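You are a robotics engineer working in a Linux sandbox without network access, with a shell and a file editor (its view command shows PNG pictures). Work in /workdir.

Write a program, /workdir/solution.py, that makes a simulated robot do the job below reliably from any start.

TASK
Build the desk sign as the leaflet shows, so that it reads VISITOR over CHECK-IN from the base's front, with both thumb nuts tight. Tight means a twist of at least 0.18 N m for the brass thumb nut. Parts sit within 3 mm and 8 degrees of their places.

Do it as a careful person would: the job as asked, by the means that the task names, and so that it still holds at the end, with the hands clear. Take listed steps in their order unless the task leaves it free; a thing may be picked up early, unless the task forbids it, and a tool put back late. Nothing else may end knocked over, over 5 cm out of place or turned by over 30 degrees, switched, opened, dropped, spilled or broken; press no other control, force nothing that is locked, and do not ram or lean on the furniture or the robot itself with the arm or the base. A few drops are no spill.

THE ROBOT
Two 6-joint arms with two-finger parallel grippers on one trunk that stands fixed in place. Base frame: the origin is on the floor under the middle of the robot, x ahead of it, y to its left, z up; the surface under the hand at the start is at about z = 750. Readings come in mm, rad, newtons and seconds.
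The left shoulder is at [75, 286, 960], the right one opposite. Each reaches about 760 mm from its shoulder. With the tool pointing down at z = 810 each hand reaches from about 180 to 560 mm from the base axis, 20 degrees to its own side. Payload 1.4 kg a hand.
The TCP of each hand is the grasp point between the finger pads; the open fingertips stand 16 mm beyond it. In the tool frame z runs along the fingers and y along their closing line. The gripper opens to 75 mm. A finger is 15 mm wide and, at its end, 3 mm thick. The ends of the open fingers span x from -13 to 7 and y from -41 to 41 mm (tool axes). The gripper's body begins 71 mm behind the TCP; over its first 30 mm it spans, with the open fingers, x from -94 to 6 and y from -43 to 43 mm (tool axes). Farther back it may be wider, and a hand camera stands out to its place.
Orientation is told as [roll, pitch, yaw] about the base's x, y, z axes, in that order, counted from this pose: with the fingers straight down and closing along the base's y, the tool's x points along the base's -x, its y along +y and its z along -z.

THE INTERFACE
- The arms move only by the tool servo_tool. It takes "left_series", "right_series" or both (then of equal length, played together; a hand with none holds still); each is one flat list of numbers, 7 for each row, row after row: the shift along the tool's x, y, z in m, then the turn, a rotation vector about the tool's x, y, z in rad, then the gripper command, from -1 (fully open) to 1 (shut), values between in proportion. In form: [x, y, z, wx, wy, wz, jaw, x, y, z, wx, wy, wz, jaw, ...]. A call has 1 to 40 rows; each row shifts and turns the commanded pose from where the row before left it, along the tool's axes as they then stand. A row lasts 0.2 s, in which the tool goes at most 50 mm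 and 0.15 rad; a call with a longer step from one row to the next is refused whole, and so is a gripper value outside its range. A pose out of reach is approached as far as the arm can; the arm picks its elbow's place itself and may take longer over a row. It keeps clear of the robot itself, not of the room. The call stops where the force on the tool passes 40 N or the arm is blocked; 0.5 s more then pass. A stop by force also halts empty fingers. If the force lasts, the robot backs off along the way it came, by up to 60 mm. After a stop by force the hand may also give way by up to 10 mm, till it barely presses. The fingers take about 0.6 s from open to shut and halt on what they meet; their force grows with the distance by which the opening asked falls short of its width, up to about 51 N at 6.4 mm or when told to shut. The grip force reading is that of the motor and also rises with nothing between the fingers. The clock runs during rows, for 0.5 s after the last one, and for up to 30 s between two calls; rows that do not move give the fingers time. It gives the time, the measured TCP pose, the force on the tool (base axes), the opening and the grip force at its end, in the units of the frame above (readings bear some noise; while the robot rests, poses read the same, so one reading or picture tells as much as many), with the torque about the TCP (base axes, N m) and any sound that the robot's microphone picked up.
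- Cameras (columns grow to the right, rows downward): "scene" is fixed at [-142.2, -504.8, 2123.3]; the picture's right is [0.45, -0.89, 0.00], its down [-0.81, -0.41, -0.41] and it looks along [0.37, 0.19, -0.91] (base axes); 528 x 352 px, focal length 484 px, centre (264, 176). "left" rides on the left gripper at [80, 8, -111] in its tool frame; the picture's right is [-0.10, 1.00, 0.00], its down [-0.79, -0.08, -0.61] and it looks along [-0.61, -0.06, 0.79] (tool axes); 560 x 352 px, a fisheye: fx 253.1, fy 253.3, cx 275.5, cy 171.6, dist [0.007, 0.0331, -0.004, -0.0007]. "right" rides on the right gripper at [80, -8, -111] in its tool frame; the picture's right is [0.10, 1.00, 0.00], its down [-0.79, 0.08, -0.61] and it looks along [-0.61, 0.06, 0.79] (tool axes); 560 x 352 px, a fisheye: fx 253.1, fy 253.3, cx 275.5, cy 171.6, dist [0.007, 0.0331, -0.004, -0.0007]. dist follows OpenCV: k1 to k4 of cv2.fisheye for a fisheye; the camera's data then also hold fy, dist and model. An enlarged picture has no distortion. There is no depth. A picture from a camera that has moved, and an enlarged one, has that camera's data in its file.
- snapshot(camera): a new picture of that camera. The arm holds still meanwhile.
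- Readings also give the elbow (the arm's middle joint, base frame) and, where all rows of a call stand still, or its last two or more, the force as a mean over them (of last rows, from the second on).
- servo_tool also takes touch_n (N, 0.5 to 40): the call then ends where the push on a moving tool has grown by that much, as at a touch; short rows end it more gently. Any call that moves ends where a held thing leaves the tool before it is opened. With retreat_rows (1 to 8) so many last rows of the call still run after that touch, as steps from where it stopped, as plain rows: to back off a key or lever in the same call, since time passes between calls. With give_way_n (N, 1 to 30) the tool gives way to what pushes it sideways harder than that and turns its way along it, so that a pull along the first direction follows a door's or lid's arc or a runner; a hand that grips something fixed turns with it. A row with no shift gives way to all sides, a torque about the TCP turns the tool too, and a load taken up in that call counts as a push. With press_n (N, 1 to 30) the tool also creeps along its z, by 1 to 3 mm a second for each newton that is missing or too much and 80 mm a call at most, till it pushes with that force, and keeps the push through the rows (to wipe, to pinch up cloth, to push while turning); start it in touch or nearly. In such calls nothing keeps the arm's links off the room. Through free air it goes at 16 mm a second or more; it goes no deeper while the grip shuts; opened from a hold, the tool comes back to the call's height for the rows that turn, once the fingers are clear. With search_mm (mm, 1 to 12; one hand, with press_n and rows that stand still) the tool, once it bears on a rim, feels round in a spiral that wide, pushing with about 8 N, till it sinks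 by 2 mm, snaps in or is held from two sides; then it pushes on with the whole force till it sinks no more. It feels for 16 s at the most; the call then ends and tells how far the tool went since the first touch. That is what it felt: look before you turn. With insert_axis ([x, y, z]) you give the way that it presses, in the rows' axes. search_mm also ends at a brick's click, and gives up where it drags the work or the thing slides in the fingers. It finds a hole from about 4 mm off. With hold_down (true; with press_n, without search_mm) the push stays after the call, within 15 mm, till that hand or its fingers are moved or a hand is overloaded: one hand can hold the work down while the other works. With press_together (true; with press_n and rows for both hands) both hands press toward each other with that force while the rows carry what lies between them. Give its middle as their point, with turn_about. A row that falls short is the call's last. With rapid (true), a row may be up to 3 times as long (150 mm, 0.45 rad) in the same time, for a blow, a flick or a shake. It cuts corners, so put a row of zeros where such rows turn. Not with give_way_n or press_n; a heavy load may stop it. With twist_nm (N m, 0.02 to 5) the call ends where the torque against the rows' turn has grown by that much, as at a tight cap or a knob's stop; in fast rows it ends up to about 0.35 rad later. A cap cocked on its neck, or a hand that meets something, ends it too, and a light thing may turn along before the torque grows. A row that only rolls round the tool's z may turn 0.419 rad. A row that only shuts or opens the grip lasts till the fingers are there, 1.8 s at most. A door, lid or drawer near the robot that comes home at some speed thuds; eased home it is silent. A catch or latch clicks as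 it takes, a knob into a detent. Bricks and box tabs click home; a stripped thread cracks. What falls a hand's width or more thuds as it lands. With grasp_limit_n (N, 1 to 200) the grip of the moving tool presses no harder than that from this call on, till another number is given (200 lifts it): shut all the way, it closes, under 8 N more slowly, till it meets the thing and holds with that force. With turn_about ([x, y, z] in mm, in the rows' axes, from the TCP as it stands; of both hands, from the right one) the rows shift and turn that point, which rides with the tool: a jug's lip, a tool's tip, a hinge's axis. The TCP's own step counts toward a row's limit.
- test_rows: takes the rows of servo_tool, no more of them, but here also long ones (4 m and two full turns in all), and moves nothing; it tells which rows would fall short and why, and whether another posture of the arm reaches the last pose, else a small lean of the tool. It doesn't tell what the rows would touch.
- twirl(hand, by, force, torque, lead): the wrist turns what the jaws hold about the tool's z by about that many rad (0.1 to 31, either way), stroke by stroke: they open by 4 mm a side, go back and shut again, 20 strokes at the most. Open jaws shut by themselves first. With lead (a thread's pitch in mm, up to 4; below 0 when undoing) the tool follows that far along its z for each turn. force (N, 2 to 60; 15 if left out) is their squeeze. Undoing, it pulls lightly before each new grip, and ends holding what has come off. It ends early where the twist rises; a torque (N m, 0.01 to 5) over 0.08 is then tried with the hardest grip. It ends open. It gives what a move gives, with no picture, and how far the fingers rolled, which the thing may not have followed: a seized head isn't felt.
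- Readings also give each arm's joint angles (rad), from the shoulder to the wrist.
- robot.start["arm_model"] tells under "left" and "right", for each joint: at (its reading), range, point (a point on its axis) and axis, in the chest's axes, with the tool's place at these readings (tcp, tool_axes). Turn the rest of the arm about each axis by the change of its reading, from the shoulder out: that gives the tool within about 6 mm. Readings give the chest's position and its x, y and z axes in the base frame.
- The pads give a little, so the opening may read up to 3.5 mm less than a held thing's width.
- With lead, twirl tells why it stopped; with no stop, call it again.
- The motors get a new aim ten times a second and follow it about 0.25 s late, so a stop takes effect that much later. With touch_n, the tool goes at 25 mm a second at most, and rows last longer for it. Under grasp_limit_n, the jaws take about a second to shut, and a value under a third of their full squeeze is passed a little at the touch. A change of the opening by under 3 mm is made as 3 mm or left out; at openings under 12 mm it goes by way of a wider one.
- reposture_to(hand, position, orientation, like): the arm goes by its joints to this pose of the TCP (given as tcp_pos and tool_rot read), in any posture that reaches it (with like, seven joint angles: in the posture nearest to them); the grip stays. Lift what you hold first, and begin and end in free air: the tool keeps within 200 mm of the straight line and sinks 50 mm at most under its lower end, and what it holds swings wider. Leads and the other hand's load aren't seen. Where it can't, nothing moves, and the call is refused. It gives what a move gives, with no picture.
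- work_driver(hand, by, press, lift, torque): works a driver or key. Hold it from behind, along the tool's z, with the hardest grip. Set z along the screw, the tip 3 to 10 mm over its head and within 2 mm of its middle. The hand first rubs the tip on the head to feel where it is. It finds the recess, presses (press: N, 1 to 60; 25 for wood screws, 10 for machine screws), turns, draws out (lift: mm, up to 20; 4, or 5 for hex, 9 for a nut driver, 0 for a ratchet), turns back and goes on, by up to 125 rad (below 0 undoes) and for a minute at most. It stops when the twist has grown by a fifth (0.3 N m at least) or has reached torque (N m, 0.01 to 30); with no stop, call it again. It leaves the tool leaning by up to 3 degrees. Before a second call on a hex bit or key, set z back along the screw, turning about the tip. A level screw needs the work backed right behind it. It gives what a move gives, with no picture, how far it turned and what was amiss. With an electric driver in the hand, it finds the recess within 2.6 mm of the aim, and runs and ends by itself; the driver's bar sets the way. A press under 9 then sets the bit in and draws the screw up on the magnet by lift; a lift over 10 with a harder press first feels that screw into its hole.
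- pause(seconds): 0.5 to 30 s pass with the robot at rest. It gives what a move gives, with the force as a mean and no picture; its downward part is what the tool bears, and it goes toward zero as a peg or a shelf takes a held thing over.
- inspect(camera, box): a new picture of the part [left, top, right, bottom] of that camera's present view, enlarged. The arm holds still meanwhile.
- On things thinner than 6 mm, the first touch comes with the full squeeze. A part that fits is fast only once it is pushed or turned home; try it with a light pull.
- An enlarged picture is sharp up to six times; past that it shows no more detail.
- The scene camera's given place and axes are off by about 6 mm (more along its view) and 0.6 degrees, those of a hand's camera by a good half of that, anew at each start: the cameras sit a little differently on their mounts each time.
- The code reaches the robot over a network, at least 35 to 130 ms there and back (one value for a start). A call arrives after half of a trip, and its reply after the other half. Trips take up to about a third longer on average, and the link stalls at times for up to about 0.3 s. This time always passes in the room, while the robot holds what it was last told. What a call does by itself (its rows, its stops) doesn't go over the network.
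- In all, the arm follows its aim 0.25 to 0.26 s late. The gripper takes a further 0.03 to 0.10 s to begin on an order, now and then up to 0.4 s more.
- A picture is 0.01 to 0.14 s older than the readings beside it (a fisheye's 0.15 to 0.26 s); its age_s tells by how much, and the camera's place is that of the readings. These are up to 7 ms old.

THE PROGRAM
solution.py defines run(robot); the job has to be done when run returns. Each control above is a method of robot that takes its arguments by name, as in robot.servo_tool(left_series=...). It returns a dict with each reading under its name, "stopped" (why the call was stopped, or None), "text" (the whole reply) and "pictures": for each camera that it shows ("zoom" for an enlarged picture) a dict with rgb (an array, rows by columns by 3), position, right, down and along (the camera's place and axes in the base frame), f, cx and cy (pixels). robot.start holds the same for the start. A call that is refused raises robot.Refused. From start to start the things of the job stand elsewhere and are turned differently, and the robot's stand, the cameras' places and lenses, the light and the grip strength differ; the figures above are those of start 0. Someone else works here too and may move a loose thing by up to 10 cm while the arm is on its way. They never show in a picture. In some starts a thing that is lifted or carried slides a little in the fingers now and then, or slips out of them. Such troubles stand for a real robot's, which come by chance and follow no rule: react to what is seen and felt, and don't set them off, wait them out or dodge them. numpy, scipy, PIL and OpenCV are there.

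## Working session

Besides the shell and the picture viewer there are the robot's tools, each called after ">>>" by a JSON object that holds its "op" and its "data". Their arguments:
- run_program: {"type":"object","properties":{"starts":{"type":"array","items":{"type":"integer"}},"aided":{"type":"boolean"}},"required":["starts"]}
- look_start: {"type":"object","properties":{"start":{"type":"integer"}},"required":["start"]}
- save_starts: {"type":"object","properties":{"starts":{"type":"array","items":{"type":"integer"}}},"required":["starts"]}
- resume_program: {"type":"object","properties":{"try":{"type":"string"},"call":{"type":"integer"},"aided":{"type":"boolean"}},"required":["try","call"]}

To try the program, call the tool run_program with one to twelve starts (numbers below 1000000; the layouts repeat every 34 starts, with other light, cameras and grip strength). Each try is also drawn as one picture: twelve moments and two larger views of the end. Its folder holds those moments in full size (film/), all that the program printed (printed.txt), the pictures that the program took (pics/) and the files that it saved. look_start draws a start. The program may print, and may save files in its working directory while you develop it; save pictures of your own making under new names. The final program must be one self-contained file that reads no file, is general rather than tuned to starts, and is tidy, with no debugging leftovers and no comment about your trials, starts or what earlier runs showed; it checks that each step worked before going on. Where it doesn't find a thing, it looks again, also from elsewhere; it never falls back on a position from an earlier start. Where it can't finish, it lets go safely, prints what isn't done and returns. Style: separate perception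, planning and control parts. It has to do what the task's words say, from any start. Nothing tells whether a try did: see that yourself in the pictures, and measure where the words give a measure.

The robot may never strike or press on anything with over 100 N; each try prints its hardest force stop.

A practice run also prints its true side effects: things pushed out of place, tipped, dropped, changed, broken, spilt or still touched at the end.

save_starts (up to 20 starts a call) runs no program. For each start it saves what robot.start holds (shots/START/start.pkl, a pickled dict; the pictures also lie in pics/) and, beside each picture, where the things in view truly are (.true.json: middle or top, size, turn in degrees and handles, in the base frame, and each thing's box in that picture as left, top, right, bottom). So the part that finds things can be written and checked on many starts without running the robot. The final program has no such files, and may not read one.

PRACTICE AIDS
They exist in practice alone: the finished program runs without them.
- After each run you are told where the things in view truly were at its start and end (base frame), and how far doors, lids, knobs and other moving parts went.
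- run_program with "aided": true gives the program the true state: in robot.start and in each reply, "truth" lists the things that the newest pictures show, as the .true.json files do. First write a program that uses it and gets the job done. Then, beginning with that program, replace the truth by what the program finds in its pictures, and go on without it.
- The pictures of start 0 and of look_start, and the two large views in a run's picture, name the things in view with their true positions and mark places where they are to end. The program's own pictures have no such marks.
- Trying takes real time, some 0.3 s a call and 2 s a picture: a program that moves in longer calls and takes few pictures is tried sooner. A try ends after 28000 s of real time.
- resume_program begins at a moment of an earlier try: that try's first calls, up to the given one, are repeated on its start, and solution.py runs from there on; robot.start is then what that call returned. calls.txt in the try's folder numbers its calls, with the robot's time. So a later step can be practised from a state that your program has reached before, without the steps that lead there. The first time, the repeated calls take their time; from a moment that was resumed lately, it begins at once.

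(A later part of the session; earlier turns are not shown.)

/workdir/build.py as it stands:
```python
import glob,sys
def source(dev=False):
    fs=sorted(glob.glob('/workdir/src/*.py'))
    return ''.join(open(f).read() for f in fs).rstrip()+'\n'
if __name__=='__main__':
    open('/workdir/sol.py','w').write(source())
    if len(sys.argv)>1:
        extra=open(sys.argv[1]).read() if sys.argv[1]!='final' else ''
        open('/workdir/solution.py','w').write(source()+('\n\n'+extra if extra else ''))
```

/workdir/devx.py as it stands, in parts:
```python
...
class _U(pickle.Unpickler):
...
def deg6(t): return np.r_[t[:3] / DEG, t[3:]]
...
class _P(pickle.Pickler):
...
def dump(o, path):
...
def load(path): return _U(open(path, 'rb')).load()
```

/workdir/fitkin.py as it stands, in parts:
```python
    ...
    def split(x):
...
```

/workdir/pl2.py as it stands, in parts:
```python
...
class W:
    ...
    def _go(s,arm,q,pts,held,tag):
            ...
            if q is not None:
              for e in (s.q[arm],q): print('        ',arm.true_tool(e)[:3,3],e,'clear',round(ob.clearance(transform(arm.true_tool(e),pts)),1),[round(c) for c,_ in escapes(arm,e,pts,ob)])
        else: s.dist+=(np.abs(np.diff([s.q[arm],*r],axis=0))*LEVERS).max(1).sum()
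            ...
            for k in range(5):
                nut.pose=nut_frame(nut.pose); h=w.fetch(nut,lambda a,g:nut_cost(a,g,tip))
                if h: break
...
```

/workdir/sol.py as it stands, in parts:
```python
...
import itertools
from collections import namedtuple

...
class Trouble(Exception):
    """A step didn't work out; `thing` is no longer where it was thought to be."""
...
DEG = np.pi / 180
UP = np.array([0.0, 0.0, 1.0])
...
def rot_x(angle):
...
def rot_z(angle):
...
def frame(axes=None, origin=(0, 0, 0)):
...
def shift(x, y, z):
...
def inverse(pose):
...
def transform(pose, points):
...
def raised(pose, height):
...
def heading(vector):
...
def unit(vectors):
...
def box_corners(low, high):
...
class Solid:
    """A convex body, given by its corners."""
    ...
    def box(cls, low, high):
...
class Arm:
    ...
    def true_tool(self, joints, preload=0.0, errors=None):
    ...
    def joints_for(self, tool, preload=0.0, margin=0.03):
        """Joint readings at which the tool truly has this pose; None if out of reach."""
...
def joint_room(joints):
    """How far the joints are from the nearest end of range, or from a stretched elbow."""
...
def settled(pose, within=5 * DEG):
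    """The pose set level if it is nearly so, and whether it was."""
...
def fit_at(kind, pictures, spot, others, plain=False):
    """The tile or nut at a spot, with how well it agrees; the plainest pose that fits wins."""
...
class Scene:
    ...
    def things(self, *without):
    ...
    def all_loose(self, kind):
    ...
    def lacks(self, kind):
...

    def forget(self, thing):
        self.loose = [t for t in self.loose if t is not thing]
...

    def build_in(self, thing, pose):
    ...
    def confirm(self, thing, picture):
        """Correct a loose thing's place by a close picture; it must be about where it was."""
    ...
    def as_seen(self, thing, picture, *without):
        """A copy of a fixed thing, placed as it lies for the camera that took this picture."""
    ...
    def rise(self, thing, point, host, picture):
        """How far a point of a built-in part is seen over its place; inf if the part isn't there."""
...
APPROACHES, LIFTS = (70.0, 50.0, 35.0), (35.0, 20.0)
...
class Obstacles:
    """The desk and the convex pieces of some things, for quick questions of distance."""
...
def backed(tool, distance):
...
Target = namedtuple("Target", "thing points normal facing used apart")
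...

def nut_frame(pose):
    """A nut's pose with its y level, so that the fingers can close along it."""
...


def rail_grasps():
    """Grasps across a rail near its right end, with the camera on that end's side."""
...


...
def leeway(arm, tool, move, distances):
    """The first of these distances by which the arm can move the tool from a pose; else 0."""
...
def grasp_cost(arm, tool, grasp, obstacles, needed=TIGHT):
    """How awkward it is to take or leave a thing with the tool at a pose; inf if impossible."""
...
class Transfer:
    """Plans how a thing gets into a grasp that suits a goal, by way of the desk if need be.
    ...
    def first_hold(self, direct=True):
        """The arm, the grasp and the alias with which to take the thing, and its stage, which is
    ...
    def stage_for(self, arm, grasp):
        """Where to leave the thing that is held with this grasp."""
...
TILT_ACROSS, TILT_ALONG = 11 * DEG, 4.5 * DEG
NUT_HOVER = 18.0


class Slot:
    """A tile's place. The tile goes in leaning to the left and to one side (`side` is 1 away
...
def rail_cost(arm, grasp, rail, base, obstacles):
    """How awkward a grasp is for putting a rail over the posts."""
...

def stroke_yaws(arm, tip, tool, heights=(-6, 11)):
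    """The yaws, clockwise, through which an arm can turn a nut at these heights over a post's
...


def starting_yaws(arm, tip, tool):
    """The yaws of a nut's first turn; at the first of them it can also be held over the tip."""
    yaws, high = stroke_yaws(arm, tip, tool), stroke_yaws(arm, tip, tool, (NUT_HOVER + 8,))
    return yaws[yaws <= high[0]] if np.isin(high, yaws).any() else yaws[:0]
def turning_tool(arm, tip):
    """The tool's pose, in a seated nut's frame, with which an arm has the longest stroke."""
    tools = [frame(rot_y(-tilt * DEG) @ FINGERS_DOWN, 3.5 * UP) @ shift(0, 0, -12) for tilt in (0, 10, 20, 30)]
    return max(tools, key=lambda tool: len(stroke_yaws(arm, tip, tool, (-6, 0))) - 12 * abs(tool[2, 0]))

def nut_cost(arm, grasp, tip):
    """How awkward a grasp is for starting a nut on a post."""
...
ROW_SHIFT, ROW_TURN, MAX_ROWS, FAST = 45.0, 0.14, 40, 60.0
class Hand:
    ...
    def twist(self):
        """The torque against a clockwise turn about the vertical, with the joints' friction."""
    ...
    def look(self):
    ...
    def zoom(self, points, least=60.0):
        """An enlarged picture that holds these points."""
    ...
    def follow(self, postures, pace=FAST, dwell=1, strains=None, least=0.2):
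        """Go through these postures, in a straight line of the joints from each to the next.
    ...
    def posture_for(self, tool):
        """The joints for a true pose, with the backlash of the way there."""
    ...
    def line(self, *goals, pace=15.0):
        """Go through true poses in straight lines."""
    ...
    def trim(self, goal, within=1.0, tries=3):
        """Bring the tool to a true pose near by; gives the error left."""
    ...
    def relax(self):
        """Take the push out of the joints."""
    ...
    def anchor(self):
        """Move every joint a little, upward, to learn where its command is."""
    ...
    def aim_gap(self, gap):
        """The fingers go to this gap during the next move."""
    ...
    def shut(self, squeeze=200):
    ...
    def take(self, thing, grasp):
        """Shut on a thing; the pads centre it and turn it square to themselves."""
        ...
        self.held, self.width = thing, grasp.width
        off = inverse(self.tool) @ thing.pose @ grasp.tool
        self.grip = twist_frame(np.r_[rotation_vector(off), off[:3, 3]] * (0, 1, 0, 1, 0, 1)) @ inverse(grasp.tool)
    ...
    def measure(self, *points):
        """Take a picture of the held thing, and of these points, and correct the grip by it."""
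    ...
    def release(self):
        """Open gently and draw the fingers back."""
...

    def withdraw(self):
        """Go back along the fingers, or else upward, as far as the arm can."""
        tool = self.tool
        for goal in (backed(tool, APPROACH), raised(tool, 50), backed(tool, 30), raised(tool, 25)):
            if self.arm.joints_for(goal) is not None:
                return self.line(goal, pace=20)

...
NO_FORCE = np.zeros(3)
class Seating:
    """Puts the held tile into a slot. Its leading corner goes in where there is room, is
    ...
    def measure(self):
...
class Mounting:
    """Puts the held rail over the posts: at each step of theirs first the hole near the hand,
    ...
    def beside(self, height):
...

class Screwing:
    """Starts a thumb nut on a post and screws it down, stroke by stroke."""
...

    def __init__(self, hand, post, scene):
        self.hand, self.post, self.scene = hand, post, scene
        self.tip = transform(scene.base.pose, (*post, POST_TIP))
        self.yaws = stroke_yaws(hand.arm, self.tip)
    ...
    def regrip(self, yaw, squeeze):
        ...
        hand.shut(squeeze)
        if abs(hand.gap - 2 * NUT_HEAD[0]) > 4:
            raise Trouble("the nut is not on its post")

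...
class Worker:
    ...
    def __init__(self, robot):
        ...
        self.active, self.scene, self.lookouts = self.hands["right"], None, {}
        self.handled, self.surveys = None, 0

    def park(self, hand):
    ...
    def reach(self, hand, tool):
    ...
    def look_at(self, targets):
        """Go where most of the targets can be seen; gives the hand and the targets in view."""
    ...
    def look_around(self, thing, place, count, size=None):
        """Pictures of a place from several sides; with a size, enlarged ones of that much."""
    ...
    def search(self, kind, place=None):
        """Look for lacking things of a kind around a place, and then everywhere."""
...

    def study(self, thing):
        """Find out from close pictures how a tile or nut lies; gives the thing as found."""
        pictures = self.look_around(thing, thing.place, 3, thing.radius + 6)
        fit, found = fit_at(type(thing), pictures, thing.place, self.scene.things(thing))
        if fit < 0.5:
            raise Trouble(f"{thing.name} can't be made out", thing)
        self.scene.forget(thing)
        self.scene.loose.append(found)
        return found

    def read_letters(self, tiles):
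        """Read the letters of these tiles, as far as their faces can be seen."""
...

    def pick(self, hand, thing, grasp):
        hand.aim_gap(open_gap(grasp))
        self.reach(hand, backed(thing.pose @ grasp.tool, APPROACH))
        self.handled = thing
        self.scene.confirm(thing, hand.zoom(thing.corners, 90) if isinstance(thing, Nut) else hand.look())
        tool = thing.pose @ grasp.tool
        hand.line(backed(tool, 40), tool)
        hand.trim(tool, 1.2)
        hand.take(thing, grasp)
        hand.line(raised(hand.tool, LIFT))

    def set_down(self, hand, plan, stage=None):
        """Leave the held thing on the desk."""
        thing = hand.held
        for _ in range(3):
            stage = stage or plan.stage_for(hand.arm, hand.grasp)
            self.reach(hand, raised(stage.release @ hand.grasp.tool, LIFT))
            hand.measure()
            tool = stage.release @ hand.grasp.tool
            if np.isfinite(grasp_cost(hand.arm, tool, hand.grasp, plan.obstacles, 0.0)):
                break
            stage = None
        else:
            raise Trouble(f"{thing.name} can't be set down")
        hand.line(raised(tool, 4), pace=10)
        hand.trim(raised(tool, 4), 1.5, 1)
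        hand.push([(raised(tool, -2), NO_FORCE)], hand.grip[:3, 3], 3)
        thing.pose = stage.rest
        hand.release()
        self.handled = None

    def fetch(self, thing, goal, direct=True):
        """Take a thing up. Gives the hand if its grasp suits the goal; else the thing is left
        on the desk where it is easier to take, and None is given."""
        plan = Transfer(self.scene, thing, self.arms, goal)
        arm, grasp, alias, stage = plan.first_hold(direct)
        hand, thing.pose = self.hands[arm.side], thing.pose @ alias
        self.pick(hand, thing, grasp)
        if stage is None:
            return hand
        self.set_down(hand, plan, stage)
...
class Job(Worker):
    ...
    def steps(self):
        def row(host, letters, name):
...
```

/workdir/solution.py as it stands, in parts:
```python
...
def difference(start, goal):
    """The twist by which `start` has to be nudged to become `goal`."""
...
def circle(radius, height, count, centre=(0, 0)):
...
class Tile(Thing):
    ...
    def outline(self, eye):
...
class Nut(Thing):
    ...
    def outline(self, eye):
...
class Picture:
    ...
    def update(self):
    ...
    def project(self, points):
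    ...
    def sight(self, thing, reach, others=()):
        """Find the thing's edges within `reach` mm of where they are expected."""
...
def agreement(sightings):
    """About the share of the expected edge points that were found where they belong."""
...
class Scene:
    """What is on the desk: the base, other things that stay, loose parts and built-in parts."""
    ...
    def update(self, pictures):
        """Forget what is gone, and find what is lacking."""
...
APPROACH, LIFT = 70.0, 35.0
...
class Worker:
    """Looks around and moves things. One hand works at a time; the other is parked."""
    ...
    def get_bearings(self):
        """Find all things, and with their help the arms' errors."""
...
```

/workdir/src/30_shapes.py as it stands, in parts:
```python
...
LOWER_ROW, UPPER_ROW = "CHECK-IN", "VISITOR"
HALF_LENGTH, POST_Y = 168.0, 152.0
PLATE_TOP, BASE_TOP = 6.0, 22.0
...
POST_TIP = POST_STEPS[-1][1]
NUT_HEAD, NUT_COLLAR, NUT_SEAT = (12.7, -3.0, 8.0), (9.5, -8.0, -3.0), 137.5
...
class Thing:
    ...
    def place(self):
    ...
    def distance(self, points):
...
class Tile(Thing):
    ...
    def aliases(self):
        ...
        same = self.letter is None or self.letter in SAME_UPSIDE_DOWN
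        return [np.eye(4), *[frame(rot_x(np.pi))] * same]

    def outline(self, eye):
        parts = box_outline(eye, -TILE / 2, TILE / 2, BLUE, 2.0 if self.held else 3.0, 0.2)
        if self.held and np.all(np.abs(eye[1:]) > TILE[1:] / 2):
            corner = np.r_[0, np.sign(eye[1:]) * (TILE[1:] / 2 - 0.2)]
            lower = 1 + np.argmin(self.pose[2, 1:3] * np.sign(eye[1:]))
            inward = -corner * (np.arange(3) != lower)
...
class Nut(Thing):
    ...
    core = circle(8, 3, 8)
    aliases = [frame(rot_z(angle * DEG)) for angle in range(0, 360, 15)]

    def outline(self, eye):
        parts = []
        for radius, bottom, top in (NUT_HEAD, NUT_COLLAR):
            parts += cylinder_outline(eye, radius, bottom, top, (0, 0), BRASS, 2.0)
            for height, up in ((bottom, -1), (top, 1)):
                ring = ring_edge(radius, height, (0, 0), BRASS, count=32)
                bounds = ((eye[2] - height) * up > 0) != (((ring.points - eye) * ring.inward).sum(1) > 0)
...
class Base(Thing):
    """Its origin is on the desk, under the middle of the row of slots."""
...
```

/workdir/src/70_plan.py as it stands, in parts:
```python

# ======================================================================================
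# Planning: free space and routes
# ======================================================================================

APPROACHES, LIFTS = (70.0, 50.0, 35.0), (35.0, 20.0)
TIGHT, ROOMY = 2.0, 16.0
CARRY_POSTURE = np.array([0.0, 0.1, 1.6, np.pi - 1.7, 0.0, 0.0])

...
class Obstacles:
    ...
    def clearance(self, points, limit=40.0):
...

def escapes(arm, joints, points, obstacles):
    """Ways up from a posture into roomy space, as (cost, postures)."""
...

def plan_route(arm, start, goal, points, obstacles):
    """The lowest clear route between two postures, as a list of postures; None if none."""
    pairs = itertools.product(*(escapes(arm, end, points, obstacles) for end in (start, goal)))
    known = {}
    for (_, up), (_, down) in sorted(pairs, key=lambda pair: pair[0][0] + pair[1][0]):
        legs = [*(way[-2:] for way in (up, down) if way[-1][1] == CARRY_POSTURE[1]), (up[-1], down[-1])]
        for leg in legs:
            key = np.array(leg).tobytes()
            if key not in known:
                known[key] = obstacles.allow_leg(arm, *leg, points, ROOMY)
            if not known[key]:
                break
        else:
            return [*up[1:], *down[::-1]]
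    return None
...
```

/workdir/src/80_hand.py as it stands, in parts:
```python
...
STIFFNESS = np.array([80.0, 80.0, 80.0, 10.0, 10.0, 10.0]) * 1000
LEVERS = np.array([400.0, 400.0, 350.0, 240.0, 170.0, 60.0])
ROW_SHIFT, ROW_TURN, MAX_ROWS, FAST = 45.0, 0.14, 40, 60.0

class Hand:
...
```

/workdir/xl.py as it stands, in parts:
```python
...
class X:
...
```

```bash
cd /workdir; python - <<'E'
p='src/70_plan.py'; s=open(p).read()
i=s.index('def escapes'); j=s.index('def plan_route')
s=s[:i]+'''def roomy_along(arm, joints, path, points, obstacles):
    """The postures of a path that are in roomy space, as far as it is no tighter than its start;
    each with its number."""
    needed = min(obstacles.clearance(transform(arm.true_tool(joints), points)) - 1.5, ROOMY)
    for number, posture in enumerate(path):
        if posture is None or joint_room(posture) < 0.01 or not obstacles.allow_leg(
                arm, joints, posture, points, needed):
            return
        if obstacles.allow(arm, posture, points, ROOMY):
            yield number, posture
        joints = posture


def ways_up(arm, joints, points, obstacles):
    """Ways upward from a posture into roomy space, as (cost, postures)."""
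    tool, heights = arm.true_tool(joints), (20, 45, 75, 110, 150, 190)
    inward = -unit(np.r_[(tool[:3, 3] - arm.foot)[:2], 0])
    ways = [(0.0, [joints])] if obstacles.allow(arm, joints, points, ROOMY) else []
    for lean in (0.0, 0.7, -0.4):
        path = (arm.joints_for(shift(*(height * (UP + lean * inward))) @ tool) for height in heights)
        ways += [(heights[k] * (1 + abs(lean)), [joints, posture])
                 for k, posture in roomy_along(arm, joints, path, points, obstacles)]
    for cost, way in list(ways):
        high = CARRY_POSTURE.copy()
        high[[0, 5]] = way[-1][[0, 5]]
        ways.append((cost + 400, [*way, high]))
    return ways


def ways_out(arm, joints, points, obstacles):
    """Ways that first leave a posture in any direction and then go upward."""
    ways = ways_up(arm, joints, points, obstacles)
    directions = unit(np.random.default_rng(0).normal((0, -0.7, 0, 0, 0, 0), 1, (150, 6))) / LEVERS
    paths = (joints + np.outer((15, 35, 60, 90), direction) for direction in directions)
    exits = (found[-1][1] for found in (list(roomy_along(arm, joints, path, points, obstacles))
                                        for path in paths) if found)
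    for posture in itertools.islice(exits, 4):
        ways += [(cost + 100, [joints, *way]) for cost, way in ways_up(arm, posture, points, obstacles)]
    return ways


'''+'''def plan_route(arm, start, goal, points, obstacles):
    """The lowest clear route between two postures, as a list of postures; None if none."""
    @functools.lru_cache(maxsize=None)
    def clear(first, second):
        return obstacles.allow_leg(arm, np.array(first), np.array(second), points, ROOMY)

    for escapes in (ways_up, ways_out):
        pairs = itertools.product(*(escapes(arm, end, points, obstacles) for end in (start, goal)))
        for (_, up), (_, down) in sorted(pairs, key=lambda pair: pair[0][0] + pair[1][0]):
            legs = [*(way[-2:] for way in (up, down) if way[-1][1] == CARRY_POSTURE[1]), (up[-1], down[-1])]
            if all(clear(*map(tuple, leg)) for leg in legs):
                return [*up[1:], *down[::-1]]
    return None
'''+s[s.index('\n\n# ======================================================================================\n# Planning: where'):]
s=s.replace("CARRY_POSTURE = np","LEVERS = np.array([400.0, 400.0, 350.0, 240.0, 170.0, 60.0])\nCARRY_POSTURE = np")
open(p,'w').write(s)
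p='src/80_hand.py'; s=open(p).read()
s=s.replace("LEVERS = np.array([400.0, 400.0, 350.0, 240.0, 170.0, 60.0])\n","")
open(p,'w').write(s)
s=open('pl2.py').read(); s=s.replace("escapes(","ways_out("); open('pl2.py','w').write(s)
E
python build.py; NB=1 python pl2.py 0 1 7
```

```text
0 [ 312.36 -258.44  750.  ] 15 2
    nut 1 right 0.0 29 | 0.0 29
    nut 1 right 0.0 29 | 0.0 29
   fetches 27 cpu 8 worst 0.8 dist 27709
1 [ 414.74 -202.44  750.  ] 15 2
    V 3 fetches
    nut 1 right 0.0 29 | 0.0 29
    nut 2 right 0.17 29 | 0.0 29
   fetches 31 cpu 10 worst 0.9 dist 33135
7 [ 409.67 -253.99  750.  ] 15 2
    nut 1 right 0.0 29 | 0.0 29
    nut 3 right 0.0 29 | 0.0 29
   fetches 30 cpu 10 worst 1.2 dist 27430
```

```bash
cd /workdir; python - <<'E'
p='src/80_hand.py'; s=open(p).read()
s=s.replace("off = inverse(self.tool) @ thing.pose @ grasp.tool","off = inverse(self.tool) @ thing.pose @ grasp.entry")
s=s.replace('''        for goal in (backed(tool, APPROACH), raised(tool, 50), backed(tool, 30), raised(tool, 25)):
            if self.arm.joints_for(goal) is not None:
                return self.line(goal, pace=20)''','''        for move, distances in ((backed, APPROACHES), (raised, LIFTS), (backed, (20, 10))):
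            if distance := leeway(self.arm, tool, move, distances):
                return self.line(move(tool, distance), pace=20)''')
s=s.replace('''    def withdraw(self):''','''    def lift(self):
        self.line(raised(self.tool, leeway(self.arm, self.tool, raised, (*LIFTS, 10))))

    def withdraw(self):''')
open(p,'w').write(s)

p='src/85_skills.py'; s=open(p).read()
s=s[:s.index('class Screwing')]+'''class AtPost:
    """Work at the tip of one post."""

    def __init__(self, hand, post, scene):
        self.hand, self.post, self.scene = hand, post, scene
        self.tip = transform(scene.base.pose, (*post, POST_TIP))

    @property
    def shank(self):
        return self.tip + box_corners((-9, -9, -85), (9, 9, 0))

    def find_tip(self, picture):
        self.tip = transform(self.scene.as_seen(self.scene.base, picture).pose, (*self.post, POST_TIP))


class Threading(AtPost):
    """Puts the held thumb nut on a post and gives it its first turn."""

    @property
    def yaws(self):
        if not np.isfinite(nut_cost(self.hand.arm, self.hand.grasp, self.tip)):
            raise Trouble("the nut has turned in the fingers")
        return starting_yaws(self.hand.arm, self.tip, self.hand.grasp.tool)

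    def tool(self, height, yaw):
        """The tool's pose with the nut's collar that high over the post's tip."""
        return frame(rot_z(yaw), self.tip + (height - NUT_COLLAR[1]) * UP) @ inverse(self.hand.grip)

    def felt(self):
        """The nut's collar from the post's tip."""
        return transform(self.hand.tool @ self.hand.grip, NUT_COLLAR[1] * UP) - self.tip

    def push(self, height, yaws, force, pace):
        self.hand.push([(self.tool(height, yaw), -force * UP) for yaw in yaws], self.hand.grip[:3, 3], pace)

    def run(self):
        hand = self.hand
        for _ in range(4):
            hand.line(self.tool(NUT_HOVER, self.yaws[0]))
            self.find_tip(hand.measure(self.shank))
            yaws = self.yaws
            hand.line(self.tool(3, yaws[0]), pace=4)
            hand.trim(self.tool(3, yaws[0]), 0.7, 4)
            self.push(-6, yaws[:1], 0, 3)
            self.push(-9, yaws[:1], 2, 3)
            self.push(self.felt()[2] - 0.5, yaws, 3, FAST)
            if self.felt()[2] < -3 and np.linalg.norm(self.felt()[:2]) < 5:
                return
            hand.relax()
            hand.line(self.tool(3, yaws[-1]), pace=4)
            hand.follow([hand.posture_for(self.tool(3, yaw)) for yaw in yaws[::-1]], dwell=0)
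        raise Trouble("the nut doesn't go on its post")


class Screwing(AtPost):
    """Screws a started thumb nut down, stroke by stroke, and tightens it."""

    OPEN, LIGHT_SQUEEZE, WHOLE_WAY = 50.0, 14.0, 9 * 2 * np.pi
    SEATING_TWIST, TIGHT_TWIST, TIGHTENING_LEAD = 0.08, 0.28, 2.6 * DEG

    def __init__(self, hand, post, scene):
        super().__init__(hand, post, scene)
        self.hold = turning_tool(hand.arm, self.tip)
        self.yaws = stroke_yaws(hand.arm, self.tip, self.hold, TURNING_HEIGHTS)
        self.friction = []

    def tool(self, yaw):
        return frame(rot_z(yaw), self.tip + (NUT_SEAT - POST_TIP) * UP) @ self.hold

    def above(self):
        """A pose over the nut from which the fingers can come down around it."""
        for yaw in self.yaws:
            if distance := leeway(self.hand.arm, self.tool(yaw), backed, APPROACHES[1:]):
                return backed(self.tool(yaw), distance)
        raise Trouble("the nut is out of reach")

    @property
    def yaw(self):
        middle = self.yaws.mean()
        return middle + heading(rot_z(-middle) @ -self.hand.tool[:3, 0])

    def regrip(self, yaw, squeeze):
        """Let the nut go, turn to a yaw and grip it there."""
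        hand = self.hand
        hand.relax()
        hand.open(self.OPEN)
        yaws = np.linspace(self.yaw, yaw, int(abs(yaw - self.yaw) / (8 * DEG)) + 2)
        hand.follow([hand.posture_for(self.tool(yaw)) for yaw in yaws], dwell=0)
        hand.shut(squeeze)
        if abs(hand.gap - 2 * NUT_HEAD[0]) > 4:
            raise Trouble("the nut is not on its post")

    def turn(self, yaws):
        self.hand.push([(self.tool(yaw), -UP) for yaw in yaws], np.zeros(3), FAST)

    def run_down(self):
        """One stroke with a grip that slips at a light twist; whether the nut met the rail."""
        self.regrip(self.yaws[0], self.LIGHT_SQUEEZE)
        for part in np.array_split(self.yaws[1:], 3):
            self.turn(part)
            if len(self.friction) >= 3 and self.hand.twist > np.median(self.friction) + self.SEATING_TWIST:
                return True
            self.friction.append(self.hand.twist)
        return False

    def tighten(self):
        """Whether the nut stands against the full twist. The wrist's command leads it by a
        fixed angle, which bounds the twist."""
        self.regrip(self.yaws[len(self.yaws) // 3], 200)
        start, stands = self.yaw, 0
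        while stands < 2 and start - self.yaw < 50 * DEG:
            before = self.yaw
            self.turn([before - self.TIGHTENING_LEAD])
            firm = self.hand.twist > np.median(self.friction) + self.TIGHT_TWIST
            stands += firm or before - self.yaw < 0.2 * DEG
        return stands == 2 and firm

    def run(self):
        self.find_tip(self.hand.zoom(self.shank))
        self.hand.line(self.tool(self.yaw), pace=8)
        strokes = int(self.WHOLE_WAY / np.ptp(self.yaws))
        for stroke in range(2 * strokes):
            if (self.run_down() or stroke >= strokes) and self.tighten():
                return
        raise Trouble("the nut doesn't get tight")
'''
open(p,'w').write(s)
p='src/75_grasps.py'; s=open(p).read()
s=s.replace("NUT_HOVER = 18.0\n","NUT_HOVER, STARTING_HEIGHTS, TURNING_HEIGHTS = 18.0, (-3, 11), (-6, 0)\n")
s=s.replace("def stroke_yaws(arm, tip, tool, heights=(-6, 11)):","def stroke_yaws(arm, tip, tool, heights):")
s=s.replace("yaws, high = stroke_yaws(arm, tip, tool), stroke_yaws(arm, tip, tool, (NUT_HOVER + 8,))","yaws, high = (stroke_yaws(arm, tip, tool, heights) for heights in (STARTING_HEIGHTS, [NUT_HOVER + 8]))")
s=s.replace("stroke_yaws(arm, tip, tool, (-6, 0))","stroke_yaws(arm, tip, tool, TURNING_HEIGHTS)")
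open(p,'w').write(s)

p='src/60_scene.py'; s=open(p).read()
s=s.replace('''    def forget(self, thing):''','''    def in_the_way(self):
        """The loose things that lie where the sign is being built."""
        room = Solid.box((-36, -HALF_LENGTH - 2, BASE_TOP - 2), (36, HALF_LENGTH + 2, POST_TIP))
        return [t for t in self.loose if room.distance(transform(inverse(self.base.pose), t.corners)).min() < 0]

    def neighbours(self, thing):
        """The loose tiles and nuts near a thing, the nearest first."""
        near = [t for t in self.loose if t is not thing and not isinstance(t, Rail) and thing.distance(t.place) < 110]
        return sorted(near, key=lambda other: thing.distance(other.place))

    def forget(self, thing):''')
open(p,'w').write(s)

p='src/90_worker.py'; s=open(p).read()
s=s.replace("self.handled, self.surveys = None, 0","self.doubtful, self.surveys = [], 0")
i=s.index('    def study('); j=s.index('    def read_letters')
s=s[:i]+'''    def study(self, thing):
        """Find out from close pictures how a tile or nut lies."""
        pictures = self.look_around(thing, thing.place, 3, thing.radius + 6)
        fit, found = fit_at(type(thing), pictures, thing.place, self.scene.things(thing))
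        if fit < 0.5:
            raise Trouble(f"{thing.name} can't be made out", thing)
        thing.pose = found.pose_like(thing.pose)

'''+s[j:]
i=s.index('    def pick(')
s=s[:i]+'''    def pick(self, hand, thing, grasp):
        tool = thing.pose @ grasp.entry
        hand.aim_gap(grasp.gap)
        self.reach(hand, backed(tool, leeway(hand.arm, tool, backed, APPROACHES)))
        self.doubtful.append(thing)
        self.scene.confirm(thing, hand.zoom(thing.corners, 90) if isinstance(thing, Nut) else hand.look())
        tool = thing.pose @ grasp.entry
        hand.line(backed(tool, 30), tool)
        hand.trim(tool, 1.2)
        hand.take(thing, grasp)
        hand.lift()

    def set_down(self, hand, plan, stage=None):
        """Leave the held thing on the desk."""
        thing = hand.held
        for _ in range(3):
            stage = stage or plan.stage_for(hand.arm, hand.grasp)
            tool = stage.release @ hand.grasp.tool
            self.reach(hand, raised(tool, leeway(hand.arm, tool, raised, LIFTS) or LIFTS[0]))
            hand.measure()
            tool = stage.release @ hand.grasp.tool
            if np.isfinite(grasp_cost(hand.arm, tool, hand.grasp, plan.obstacles, 0.0)):
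                break
            stage = None
        else:
            raise Trouble(f"{thing.name} can't be set down")
        hand.line(raised(tool, 4), pace=10)
        hand.trim(raised(tool, 4), 1.5, 1)
        hand.push([(raised(tool, -2), NO_FORCE)], hand.grip[:3, 3], 3)
        thing.pose = stage.rest
        hand.release()
        self.trust(thing)

    def trust(self, thing):
        """A thing that was handled is where it is thought to be."""
        self.doubtful = [other for other in self.doubtful if other is not thing]

    def handle(self, thing, goal=None, direct=True, shunned=()):
        """Take a thing up, and leave it at a stage unless the grasp suits the goal. Gives
        whether it could be taken at all."""
        if isinstance(thing, Nut) or not settled(thing.pose)[1]:
            self.study(thing)
        plan = Transfer(self.scene, thing, self.arms, goal, shunned)
        found = plan.first_hold(direct)
        if found is None:
            return False
        arm, grasp, alias, stage = found
        hand, thing.pose = self.hands[arm.side], thing.pose @ alias
        self.pick(hand, thing, grasp)
        if stage is not None:
            self.set_down(hand, plan, stage)
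        return True

    def advance(self, thing, goal=None, direct=True):
        """Handle a thing, or else a neighbour that hinders the hand."""
        if not (self.handle(thing, goal, direct)
                or any(self.handle(other, shunned=[thing]) for other in self.scene.neighbours(thing))):
            raise Trouble(f"there is no way to take {thing.name}", thing)

    def fetch(self, thing, goal):
        """Get a thing into a grasp that suits a goal; gives the hand that holds it."""
        for other in self.scene.in_the_way():
            if other is not thing:
                self.advance(other)
        for _ in range(6):
            self.advance(thing, goal)
            if self.active.held is thing:
                return self.active
        raise Trouble(f"{thing.name} doesn't get into a suitable grasp", thing)

    def free_hand(self):
        """After a trouble: put down what is still held, and get the hand clear."""
        hand, thing = self.active, self.active.held
        if hand.holds:
            hand.relax()
            hand.lift()
            hand.anchor()
            self.set_down(hand, Transfer(self.scene, thing, []))
            return
        if thing is not None:
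            thing.pose = hand.tool @ hand.grip
        hand.release()
        hand.anchor()

    def recover(self):
        """Get the hand clear and find again what may have moved."""
        self.free_hand()
        while self.doubtful:
            thing = self.doubtful[-1]
            self.scene.forget(thing)
            self.search(type(thing), thing.place)
            self.trust(thing)
'''
open(p,'w').write(s)

p='src/30_shapes.py'; s=open(p).read()
s=s.replace('''        return [np.eye(4), *[frame(rot_x(np.pi))] * same]
''','''        return [np.eye(4), *[frame(rot_x(np.pi))] * same]

    def pose_like(self, other):
        """Of the poses in which it fills the same room, the one most like another."""
        poses = [self.pose @ np.diag([x, y, x * y, 1]) for x in (1, -1) for y in (1, -1)]
        return max(poses, key=lambda pose: np.trace(pose[:3, :3].T @ other[:3, :3]))
''')
s=s.replace('''    aliases = [frame(rot_z(angle * DEG)) for angle in range(0, 360, 15)]
''','''    aliases = [frame(rot_z(angle * DEG)) for angle in range(0, 360, 15)]

    def pose_like(self, other):
        """Its pose with its y level, so that the fingers can close along it."""
        axis = self.pose[:3, 2]
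        level = unit(np.cross(UP, axis)) if abs(axis[2]) < 0.9999 else other[:3, 1] * (1, 1, 0)
        return frame(np.c_[np.cross(unit(level), axis), unit(level), axis], self.place)
''')
open(p,'w').write(s)
p='src/75_grasps.py'; s=open(p).read()
i=s.index('def nut_frame'); j=s.index('def rail_grasps')
s=s[:i]+s[j:]
open(p,'w').write(s)
s=open('pl2.py').read(); s=s.replace("nut_frame(nut.pose)","nut.pose_like(nut.pose)").replace("(-6,0))","TURNING_HEIGHTS)"); open('pl2.py','w').write(s)
p='src/00_head.py'; s=open(p).read()
s=s.replace("from collections import namedtuple","from collections import Counter, namedtuple"); open(p,'w').write(s)
E
cat > src/95_job.py <<'E'


# ======================================================================================
# The job
# ======================================================================================

class Job(Worker):
    """The leaflet's steps. Each is checked; it is due until it has passed, and again if the
    part that it built in turns out not to be there."""

    MOST_TROUBLES = 8

    def __init__(self, robot):
        super().__init__(robot)
        self.passed = {}
        self.steps = [("finding the parts", self.get_bearings),
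                      *self.row_steps(LOWER_ROW, "lower"), ("the slotted rail", self.put_rail, True),
                      *self.row_steps(UPPER_ROW, "upper"), ("the top rail", self.put_rail, False)]
        for side, post in zip(("right", "left"), Base.posts):
            self.steps += [(f"starting the {side} nut", self.start_nut, post),
                           (f"tightening the {side} nut", self.tighten_nut, post)]

    def row_steps(self, row, name):
        return [*((f"tile {letter} in slot {index + 1} of the {name} row", self.put_tile, row, index)
                  for index, letter in enumerate(row)), (f"checking the {name} row", self.check_row, row)]

    def steps_due(self):
        return [step for step in self.steps
                if step[0] not in self.passed or self.passed[step[0]] not in [None, *self.scene.built]]

    def host_of(self, row):
        return next(thing for thing in [self.scene.base, *self.scene.built] if getattr(thing, "row", "") == row)

    def tile_with(self, letter, goal):
        """A loose tile with this letter; tiles that can't be read where they lie are moved."""
        def effort(tile):
            return np.linalg.norm(tile.place - self.scene.base.place)

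        for _ in range(8):
            if not any(tile.letter == letter for tile in self.scene.all_loose(Tile)):
                self.read_letters(self.scene.all_loose(Tile))
            found, unread = ([t for t in self.scene.all_loose(Tile) if t.letter == k] for k in (letter, None))
            if found:
                return min(found, key=effort)
            if unread:
                tile = min(unread, key=effort)
                self.study(tile)
                self.read_letters([tile])
                if tile.letter is None:
                    self.advance(tile, goal, direct=False)
            elif self.scene.lacks(Tile):
                self.search(Tile)
            else:
                for tile in self.scene.all_loose(Tile):
                    tile.letter = None
        raise Trouble(f"no tile {letter} is found")

    def put_tile(self, row, index):
        host, hand = self.host_of(row), self.hands["right"]
        slots = [Slot(host, index, side) for side in (-1, 1)]
        obstacles = Obstacles(self.scene.things(*self.scene.all_loose(Tile), *self.scene.in_the_way()))

        @functools.lru_cache(maxsize=None)
        def goal(arm, grasp):
            return min(slot.cost(arm, grasp, obstacles) for slot in slots) if arm is hand.arm else np.inf

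        tile = self.tile_with(row[index], goal)
        self.fetch(tile, goal)
        seating = Seating(hand, min(slots, key=lambda s: s.cost(hand.arm, hand.grasp, obstacles, 0.0)), self.scene)
        self.reach(hand, seating.tool(Seating.HIGH))
        seating.run()
        self.scene.build_in(tile, Slot(host, index).seat)
        hand.release()
        picture = hand.zoom(transform(tile.pose, box_corners((-20, -50, -24), (20, 18, 24))))
        if abs(self.scene.rise(tile, np.zeros(3), host, picture)) > 3:
            raise Trouble("the tile doesn't sit in its slot")
        self.trust(tile)
        return tile

    def check_row(self, row):
        """Read the row from the front."""
        tiles = [thing for thing in self.scene.built if isinstance(thing, Tile)][-len(row):]
        expected = [(tile.letter, tile.pose) for tile in tiles]
        for tile in tiles:
            tile.letter = None
        try:
            self.read_letters(tiles)
            wrong = [tile for tile, (letter, pose) in zip(tiles, expected)
                     if tile.letter not in (None, letter) or not np.allclose(tile.pose, pose)]
        finally:
            for tile, (letter, pose) in zip(tiles, expected):
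                tile.letter, tile.pose = letter, pose
        if wrong:
            raise Trouble(f"the row doesn't read {row}", wrong[0])

    def put_rail(self, slotted):
        hand, base = self.hands["right"], self.scene.base
        if not any(rail.slotted == slotted for rail in self.scene.all_loose(Rail)):
            self.search(Rail)
            raise Trouble("a rail is not found")
        rail = next(rail for rail in self.scene.all_loose(Rail) if rail.slotted == slotted)
        obstacles = Obstacles(self.scene.things(rail, *self.scene.in_the_way()))
        self.fetch(rail, lambda arm, grasp: rail_cost(arm, grasp, rail, base, obstacles) if arm is hand.arm else np.inf)
        mounting = Mounting(hand, self.scene)
        self.reach(hand, mounting.beside(15))
        mounting.run()
        self.scene.build_in(rail, base.pose @ shift(0, 0, rail.seat))
        hand.release()
        for post in Base.posts:
            if abs(self.rise_at(rail, np.array([*post, rail.height]), post)) > 2.5:
                raise Trouble("the rail doesn't sit on its seat")
        self.trust(rail)
        return rail

    def rise_at(self, thing, point, post):
        """How far a point of a part on a post lies over its place."""
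        base = self.scene.base
        points = transform(base.pose, box_corners((-20, -20, 10), (20, 20, 150)) + (*post, 0))
        ahead = transform(thing.pose, point) - 22 * base.pose[:3, 0]
        hand, _ = self.look_at([Target(thing, ahead[None], -base.pose[:3, 0], (0.35, 1.0), [], 0.0)])
        return self.scene.rise(thing, point, base, hand.zoom(points))

    def start_nut(self, post):
        tip = transform(self.scene.base.pose, (*post, POST_TIP))
        if not self.scene.all_loose(Nut):
            self.search(Nut)
            raise Trouble("a thumb nut is not found")
        nut = min(self.scene.all_loose(Nut), key=lambda nut: np.linalg.norm(nut.place - tip))
        hand = self.fetch(nut, functools.lru_cache(maxsize=None)(functools.partial(nut_cost, tip=tip)))
        threading = Threading(hand, post, self.scene)
        self.reach(hand, threading.tool(NUT_HOVER, threading.yaws[0]))
        threading.run()
        self.scene.build_in(nut, self.scene.base.pose @ shift(*post, POST_TIP))
        hand.release()
        self.trust(nut)
        return nut

    def tighten_nut(self, post):
        seat = self.scene.base.pose @ shift(*post, NUT_SEAT)
        nut = min(self.scene.built, key=lambda thing: np.linalg.norm(thing.place - seat[:3, 3]))
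        screwing = max((Screwing(hand, post, self.scene) for hand in self.hands.values()),
                       key=lambda screwing: len(screwing.yaws) + 3 * (screwing.hand is self.active))
        screwing.hand.aim_gap(screwing.OPEN)
        self.reach(screwing.hand, screwing.above())
        screwing.run(nut)
        screwing.hand.release()
        nut.pose = seat
        if abs(self.rise_at(nut, np.zeros(3), post)) > 2.5:
            raise Trouble("the nut doesn't sit on the rail")

    def work(self):
        """Do the steps that are due; gives the trouble at which it gives up, if any."""
        troubles, shaken = Counter(), False
        while self.steps_due():
            name, action, *arguments = self.steps_due()[0]
            try:
                if shaken and self.scene is not None:
                    self.recover()
                else:
                    self.passed[name] = action(*arguments)
                shaken = False
            except Trouble as trouble:
                troubles[name] += 1
                if troubles[name] >= self.MOST_TROUBLES:
                    return trouble
                self.doubtful += [trouble.thing] * (trouble.thing is not None)
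                shaken = True
        return None

    def leave(self):
        """Let go of what is held and take both hands out of the way."""
        for hand in (self.active, *self.hands.values()):
            try:
                if hand.held is not None:
                    self.free_hand()
                self.park(hand)
            except Trouble as trouble:
                print(f"The {hand.side} hand stays where it is: {trouble}.")


def run(robot):
    job = Job(robot)
    trouble = job.work()
    job.leave()
    if trouble is None:
        print("The sign reads VISITOR over CHECK-IN, and both thumb nuts are tight.")
    else:
        print(f"Not done ({trouble}):", "; ".join(step[0] for step in job.steps_due()))
E
python - <<'E'
p='/workdir/src/85_skills.py'; s=open(p).read()
s=s.replace('''        if abs(hand.gap - 2 * NUT_HEAD[0]) > 4:
            raise Trouble("the nut is not on its post")''','''        if abs(hand.gap - 2 * NUT_HEAD[0]) > 4:
            raise Trouble("the nut is not on its post", self.nut)''')
s=s.replace('''    def __init__(self, hand, post, scene):
        super().__init__(hand, post, scene)
        self.hold = turning_tool(hand.arm, self.tip)''','''    def __init__(self, hand, post, scene, nut):
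        super().__init__(hand, post, scene)
        self.nut, self.hold = nut, turning_tool(hand.arm, self.tip)''')
open(p,'w').write(s)
p='/workdir/src/95_job.py'; s=open(p).read()
s=s.replace("Screwing(hand, post, self.scene) for","Screwing(hand, post, self.scene, nut) for").replace("screwing.run(nut)","screwing.run()")
open(p,'w').write(s)
E
python build.py; python -c "import sol"; python -m pyflakes sol.py 2>&1 | head
```

```text
python3.13: No module named pyflakes
```

```bash
cd /workdir; df -h . | tail -1; du -sh runs; ls runs/021_start0 runs/021_start0/pics | head -30; head -5 runs/021_start0/calls.txt
cat > devlog.py <<'E'
# ---- dev logging (appended after devx)
import traceback, json, zlib
LOG = []
class Proxy:
    def __init__(s, robot, calls=0):
        s._r, s.calls, s.t, s.start, s.Refused = robot, calls, robot.start['t'], robot.start, robot.Refused
    def __getattr__(s, n):
        f = getattr(s._r, n)
        def g(**k):
            s.calls += 1
            r = f(**k); s.t = r.get('t', s.t) or s.t
            if r.get('stopped') or re.search('thud|click|crack|sound|hear', r['text']): log('  REPLY', r['text'][:300].replace('\n', ' | '))
            return r
        return g
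PX = [None]
_lf = [None]
def log(*a):
    if _lf[0] is None: _lf[0] = open('log.txt', 'w', buffering=1)
    print(f'{PX[0].t:7.1f} #{PX[0].calls}', *a, file=_lf[0])
def nm(t): return f"{type(t).__name__}{getattr(t,'letter','') or ''}@{t.place.round().astype(int)}"
def pz(p): return f"{p[:3,3].round(1)} z{p[2,:3].round(2)} yaw{heading(p[:3,0] if abs(p[2,0])<.8 else p[:3,2])/DEG:.0f}"
def gs(g): return f"w{g.width:.0f} z{np.round(g.tool[:3,2],2)} tip{transform(g.tool,(0,0,16)).round()} c{g.cost:.1f}" + (' SKEW' if g.entry is not g.tool else '')
def wrap(owner, name, before=None, after=None):
    f = owner[name] if isinstance(owner, dict) else getattr(owner, name)
    def g(*a, **k):
        c = before(*a, **k) if before else None
        r = f(*a, **k)
        if after: after(r, c, *a, **k)
        return r
    g.__name__ = name
    owner.__setitem__(name, g) if isinstance(owner, dict) else setattr(owner, name, g)
def dbg(p, things, tag):
    k = 2 if p.distortion is not None else 1
    im = cv2.resize((255 * (p.rgb[..., ::-1] / 255.)**.75).astype('u1'), None, fx=k, fy=k, interpolation=cv2.INTER_CUBIC)
    for t in things:
        e = t.outline(transform(inverse(t.pose), p.eye))
        for uv in p.project(transform(t.pose, e.points)):
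            if np.abs(uv).max() < 2000: cv2.circle(im, tuple(int(round(v * 16)) for v in (uv + .5) * k - .5), 12, (0, 255, 0), -1, cv2.LINE_AA, 4)
    cv2.putText(im, f'#{PX[0].calls} {tag}', (5, 15), 0, .5, (0, 255, 255))
    cv2.imwrite(f'd{PX[0].calls:04d}_{tag.split()[0]}.jpg', im)
_ti = Trouble.__init__
def _tinit(s, m, thing=None):
    _ti(s, m, thing); log('TROUBLE', m, thing and nm(thing), '<', ' '.join(f.name for f in traceback.extract_stack()[-9:-1][::-1] if f.name != 'g'))
Trouble.__init__ = _tinit
FIT = [0]
wrap(globals(), 'refine', None, lambda r, c, *a, **k: FIT.__setitem__(0, r))
def _conf(self, thing, picture):
    before = thing.pose
    try: _conf0(self, thing, picture)
    finally:
        d = deg6(difference(before, thing.pose)); log(f'  confirm {nm(thing)} fit {FIT[0]:.2f}', d.round(1))
        if FIT[0] < .7 or np.abs(d).max() > 3: dbg(picture, [thing], 'confirm')
_conf0 = Scene.confirm; Scene.confirm = _conf
def _fih(thing, grip, picture):
    try:
        r = _fih0(thing, grip, picture); fit = agreement([picture.sight(thing, 1)]); d = deg6(difference(grip, r))
        log(f'  in hand fit {fit:.2f} (tool axes)', d.round(1))
        if fit < .7 or np.abs(d).max() > 3: dbg(picture, [thing], 'hand')
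        return r
    except Trouble:
        dbg(picture, [thing], 'hand'); raise
_fih0 = find_in_hand; find_in_hand = _fih
def _seen(r, c, self, thing, picture, *w): log(f'  as_seen fit {FIT[0]:.2f}', deg6(difference(thing.pose, r.pose)).round(1)[2:])
wrap(Scene, 'as_seen', None, _seen)
def _rise(r, c, self, thing, point, host, picture):
    log(f'  rise {nm(thing)} {r:.1f} fit {FIT[0]:.2f}')
    if abs(r) > 1.5 or FIT[0] < .6 or not isinstance(thing, Tile): dbg(picture, [thing, host], 'rise')
wrap(Scene, 'rise', None, _rise)
wrap(globals(), 'read_face', None, lambda r, c, tile, picture, others: log('  read', nm(tile), r))
wrap(Worker, 'study', lambda s, t: t.pose, lambda r, c, s, t: log('  study', nm(t), pz(c), '->', pz(t.pose), f'fit {FIT[0]:.2f}'))
wrap(Worker, 'pick', lambda s, h, t, g: log(' pick', h.side, nm(t), pz(t.pose), gs(g)), lambda r, c, s, h, t, g: log(f'  held gap {h.gap}'))
wrap(Worker, 'set_down', None, lambda r, c, s, h, p, st=None: log(' set down', nm(p.thing), pz(p.thing.pose)))
wrap(Worker, 'search', lambda s, k, p=None: log(' search', k.__name__, p), lambda r, c, s, *a: log(' now', [nm(t) for t in s.scene.loose]))
wrap(Worker, 'survey', lambda s: log(' survey'))
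wrap(Worker, 'get_bearings', None, lambda r, c, s: log('scene', '\n   '.join(f'{type(t).__name__} {pz(t.pose)}' for t in s.scene.things())))
wrap(Seating, 'push', None, lambda r, c, s, *a, **k: log('  seat', a[-1][1], s.felt().round(1)))
wrap(Seating, 'touch_down', None, lambda r, c, s: log('  touched', s.felt().round(1), 'side', s.slot.side))
wrap(Mounting, 'push', None, lambda r, c, s, *a, **k: log('  mount', s.felt().round(1), 'gap', s.hand.gap))
wrap(Threading, 'push', None, lambda r, c, s, *a: log('  thread', s.felt().round(1), 'gap', s.hand.gap, 'M', s.hand.twist, len(a[1])))
wrap(Screwing, 'turn', None, lambda r, c, s, y: log(f'  turn {s.yaw/DEG:.1f} (aim {y[-1]/DEG:.1f}) M {s.hand.twist} gap {s.hand.gap} at', (s.hand.tool[:3, 3] - s.tip).round(1)))
wrap(Screwing, 'tighten', lambda s: log(' tighten', np.round(s.friction, 2)), lambda r, c, s: log(' tight', r))
def save(job, path):
    robots = [h.__dict__.pop('robot') for h in job.hands.values()]
    readings = [h.reading for h in job.hands.values()]
    for h in job.hands.values(): h.reading = {k: v for k, v in h.reading.items() if k != 'pictures'}; h.lens.masks = {}
    steps = job.__dict__.pop('steps')
    rgbs = [h.lens.rgb for h in job.hands.values()]
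    for h in job.hands.values(): h.lens.rgb = np.zeros_like(h.lens.rgb)
    import io; b = io.BytesIO(); _P(b).dump(job); open(path, 'wb').write(zlib.compress(b.getvalue(), 1))
    job.steps = steps
    for h, r, d, rgb in zip(job.hands.values(), robots, readings, rgbs): h.robot, h.reading, h.lens.rgb = r, d, rgb
def restore(path, robot):
    import io; job = _U(io.BytesIO(zlib.decompress(open(path, 'rb').read()))).load()
    for h in job.hands.values(): h.robot = robot
    keep = dict(job.__dict__); wi = Worker.__init__; Worker.__init__ = lambda s, r: None
    Job.__init__(job, robot); Worker.__init__ = wi; job.__dict__.update(keep)
    return job
def _step(name):
    def before(s, *a):
        log('STEP', name, *a); save(s, f'job{PX[0].calls:04d}.pkl')
    wrap(Job, name, before)
for _name in ('put_tile', 'check_row', 'put_rail', 'start_nut', 'tighten_nut', 'recover'): _step(_name)
def begin(robot, resume=None):
    PX[0] = Proxy(robot, int(re.search(r'job(\d+)', resume).group(1)) if resume else 0)
    return restore(resume, PX[0]) if resume else Job(PX[0])
E
cat > e6.py <<'E'
def run(robot):
    job = begin(robot); shots = []
    wrap(Hand, 'look', None, lambda r, c, h: shots.append(('look', r)))
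    wrap(Hand, 'zoom', None, lambda r, c, h, *a: shots.append(('zoom', r)))
    out = {}
    try:
        job.get_bearings(); out['n_survey'] = len(shots); out['before'] = [(t, t.pose) for t in job.scene.loose]; t0 = PX[0].t
        out['reads'] = []
        wrap(globals(), 'read_face', lambda t, p, o: out['reads'].append((t, t.pose, p)))
        job.read_letters(job.scene.all_loose(Tile)); t1 = PX[0].t
        out['studies'] = []
        for t in job.scene.loose:
            if isinstance(t, Nut) or (isinstance(t, Tile) and (t.letter is None or abs(t.pose[2, 2]) < .99)):
                n, pose = len(shots), t.pose
                try: job.study(t)
                except Trouble: pass
                out['studies'].append((t, pose, [s[1] for s in shots[n:]]))
        print(f"t {t0:.0f} {t1:.0f} {PX[0].t:.0f}", ''.join(sorted(t.letter or '?' for t in job.scene.all_loose(Tile))), len(job.scene.all_loose(Nut)), len(job.scene.all_loose(Rail)))
        job.leave()
    except Exception:
        log(traceback.format_exc()); print(traceback.format_exc()[-600:])
    for _, p in shots: p.masks = {}
    out.update(scene=job.scene, arms={k: h.arm for k, h in job.hands.items()}, survey=[p for _, p in shots[:out.get('n_survey', 99)]])
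    dump(out, 'survey.pkl')
E
cat > mk.sh <<'E'
#!/bin/bash
cd /workdir; cat devx.py devlog.py $1 > v/_extra.py; python build.py v/_extra.py; python -c "import ast;ast.parse(open('solution.py').read())"
E
chmod +x mk.sh; ./mk.sh e6.py
```

```text
/dev/vda        252G  3.7G   78G   5% /
1.3G	runs
runs/021_start0:
calls.txt
film
film.png
pics
printed.txt
side0.png
side1.png
side2.png
solution.py

runs/021_start0/pics:
000_left.json
000_left.png
000_right.json
000_right.png
000_scene.json
000_scene.png
004_zoom.json
004_zoom.png
006_zoom.json
006_zoom.png
009_zoom.json
009_zoom.png
1 3.8 s servo_tool
2 5.5 s servo_tool
3 5.6 s inspect
4 9.2 s servo_tool
5 9.3 s inspect
```

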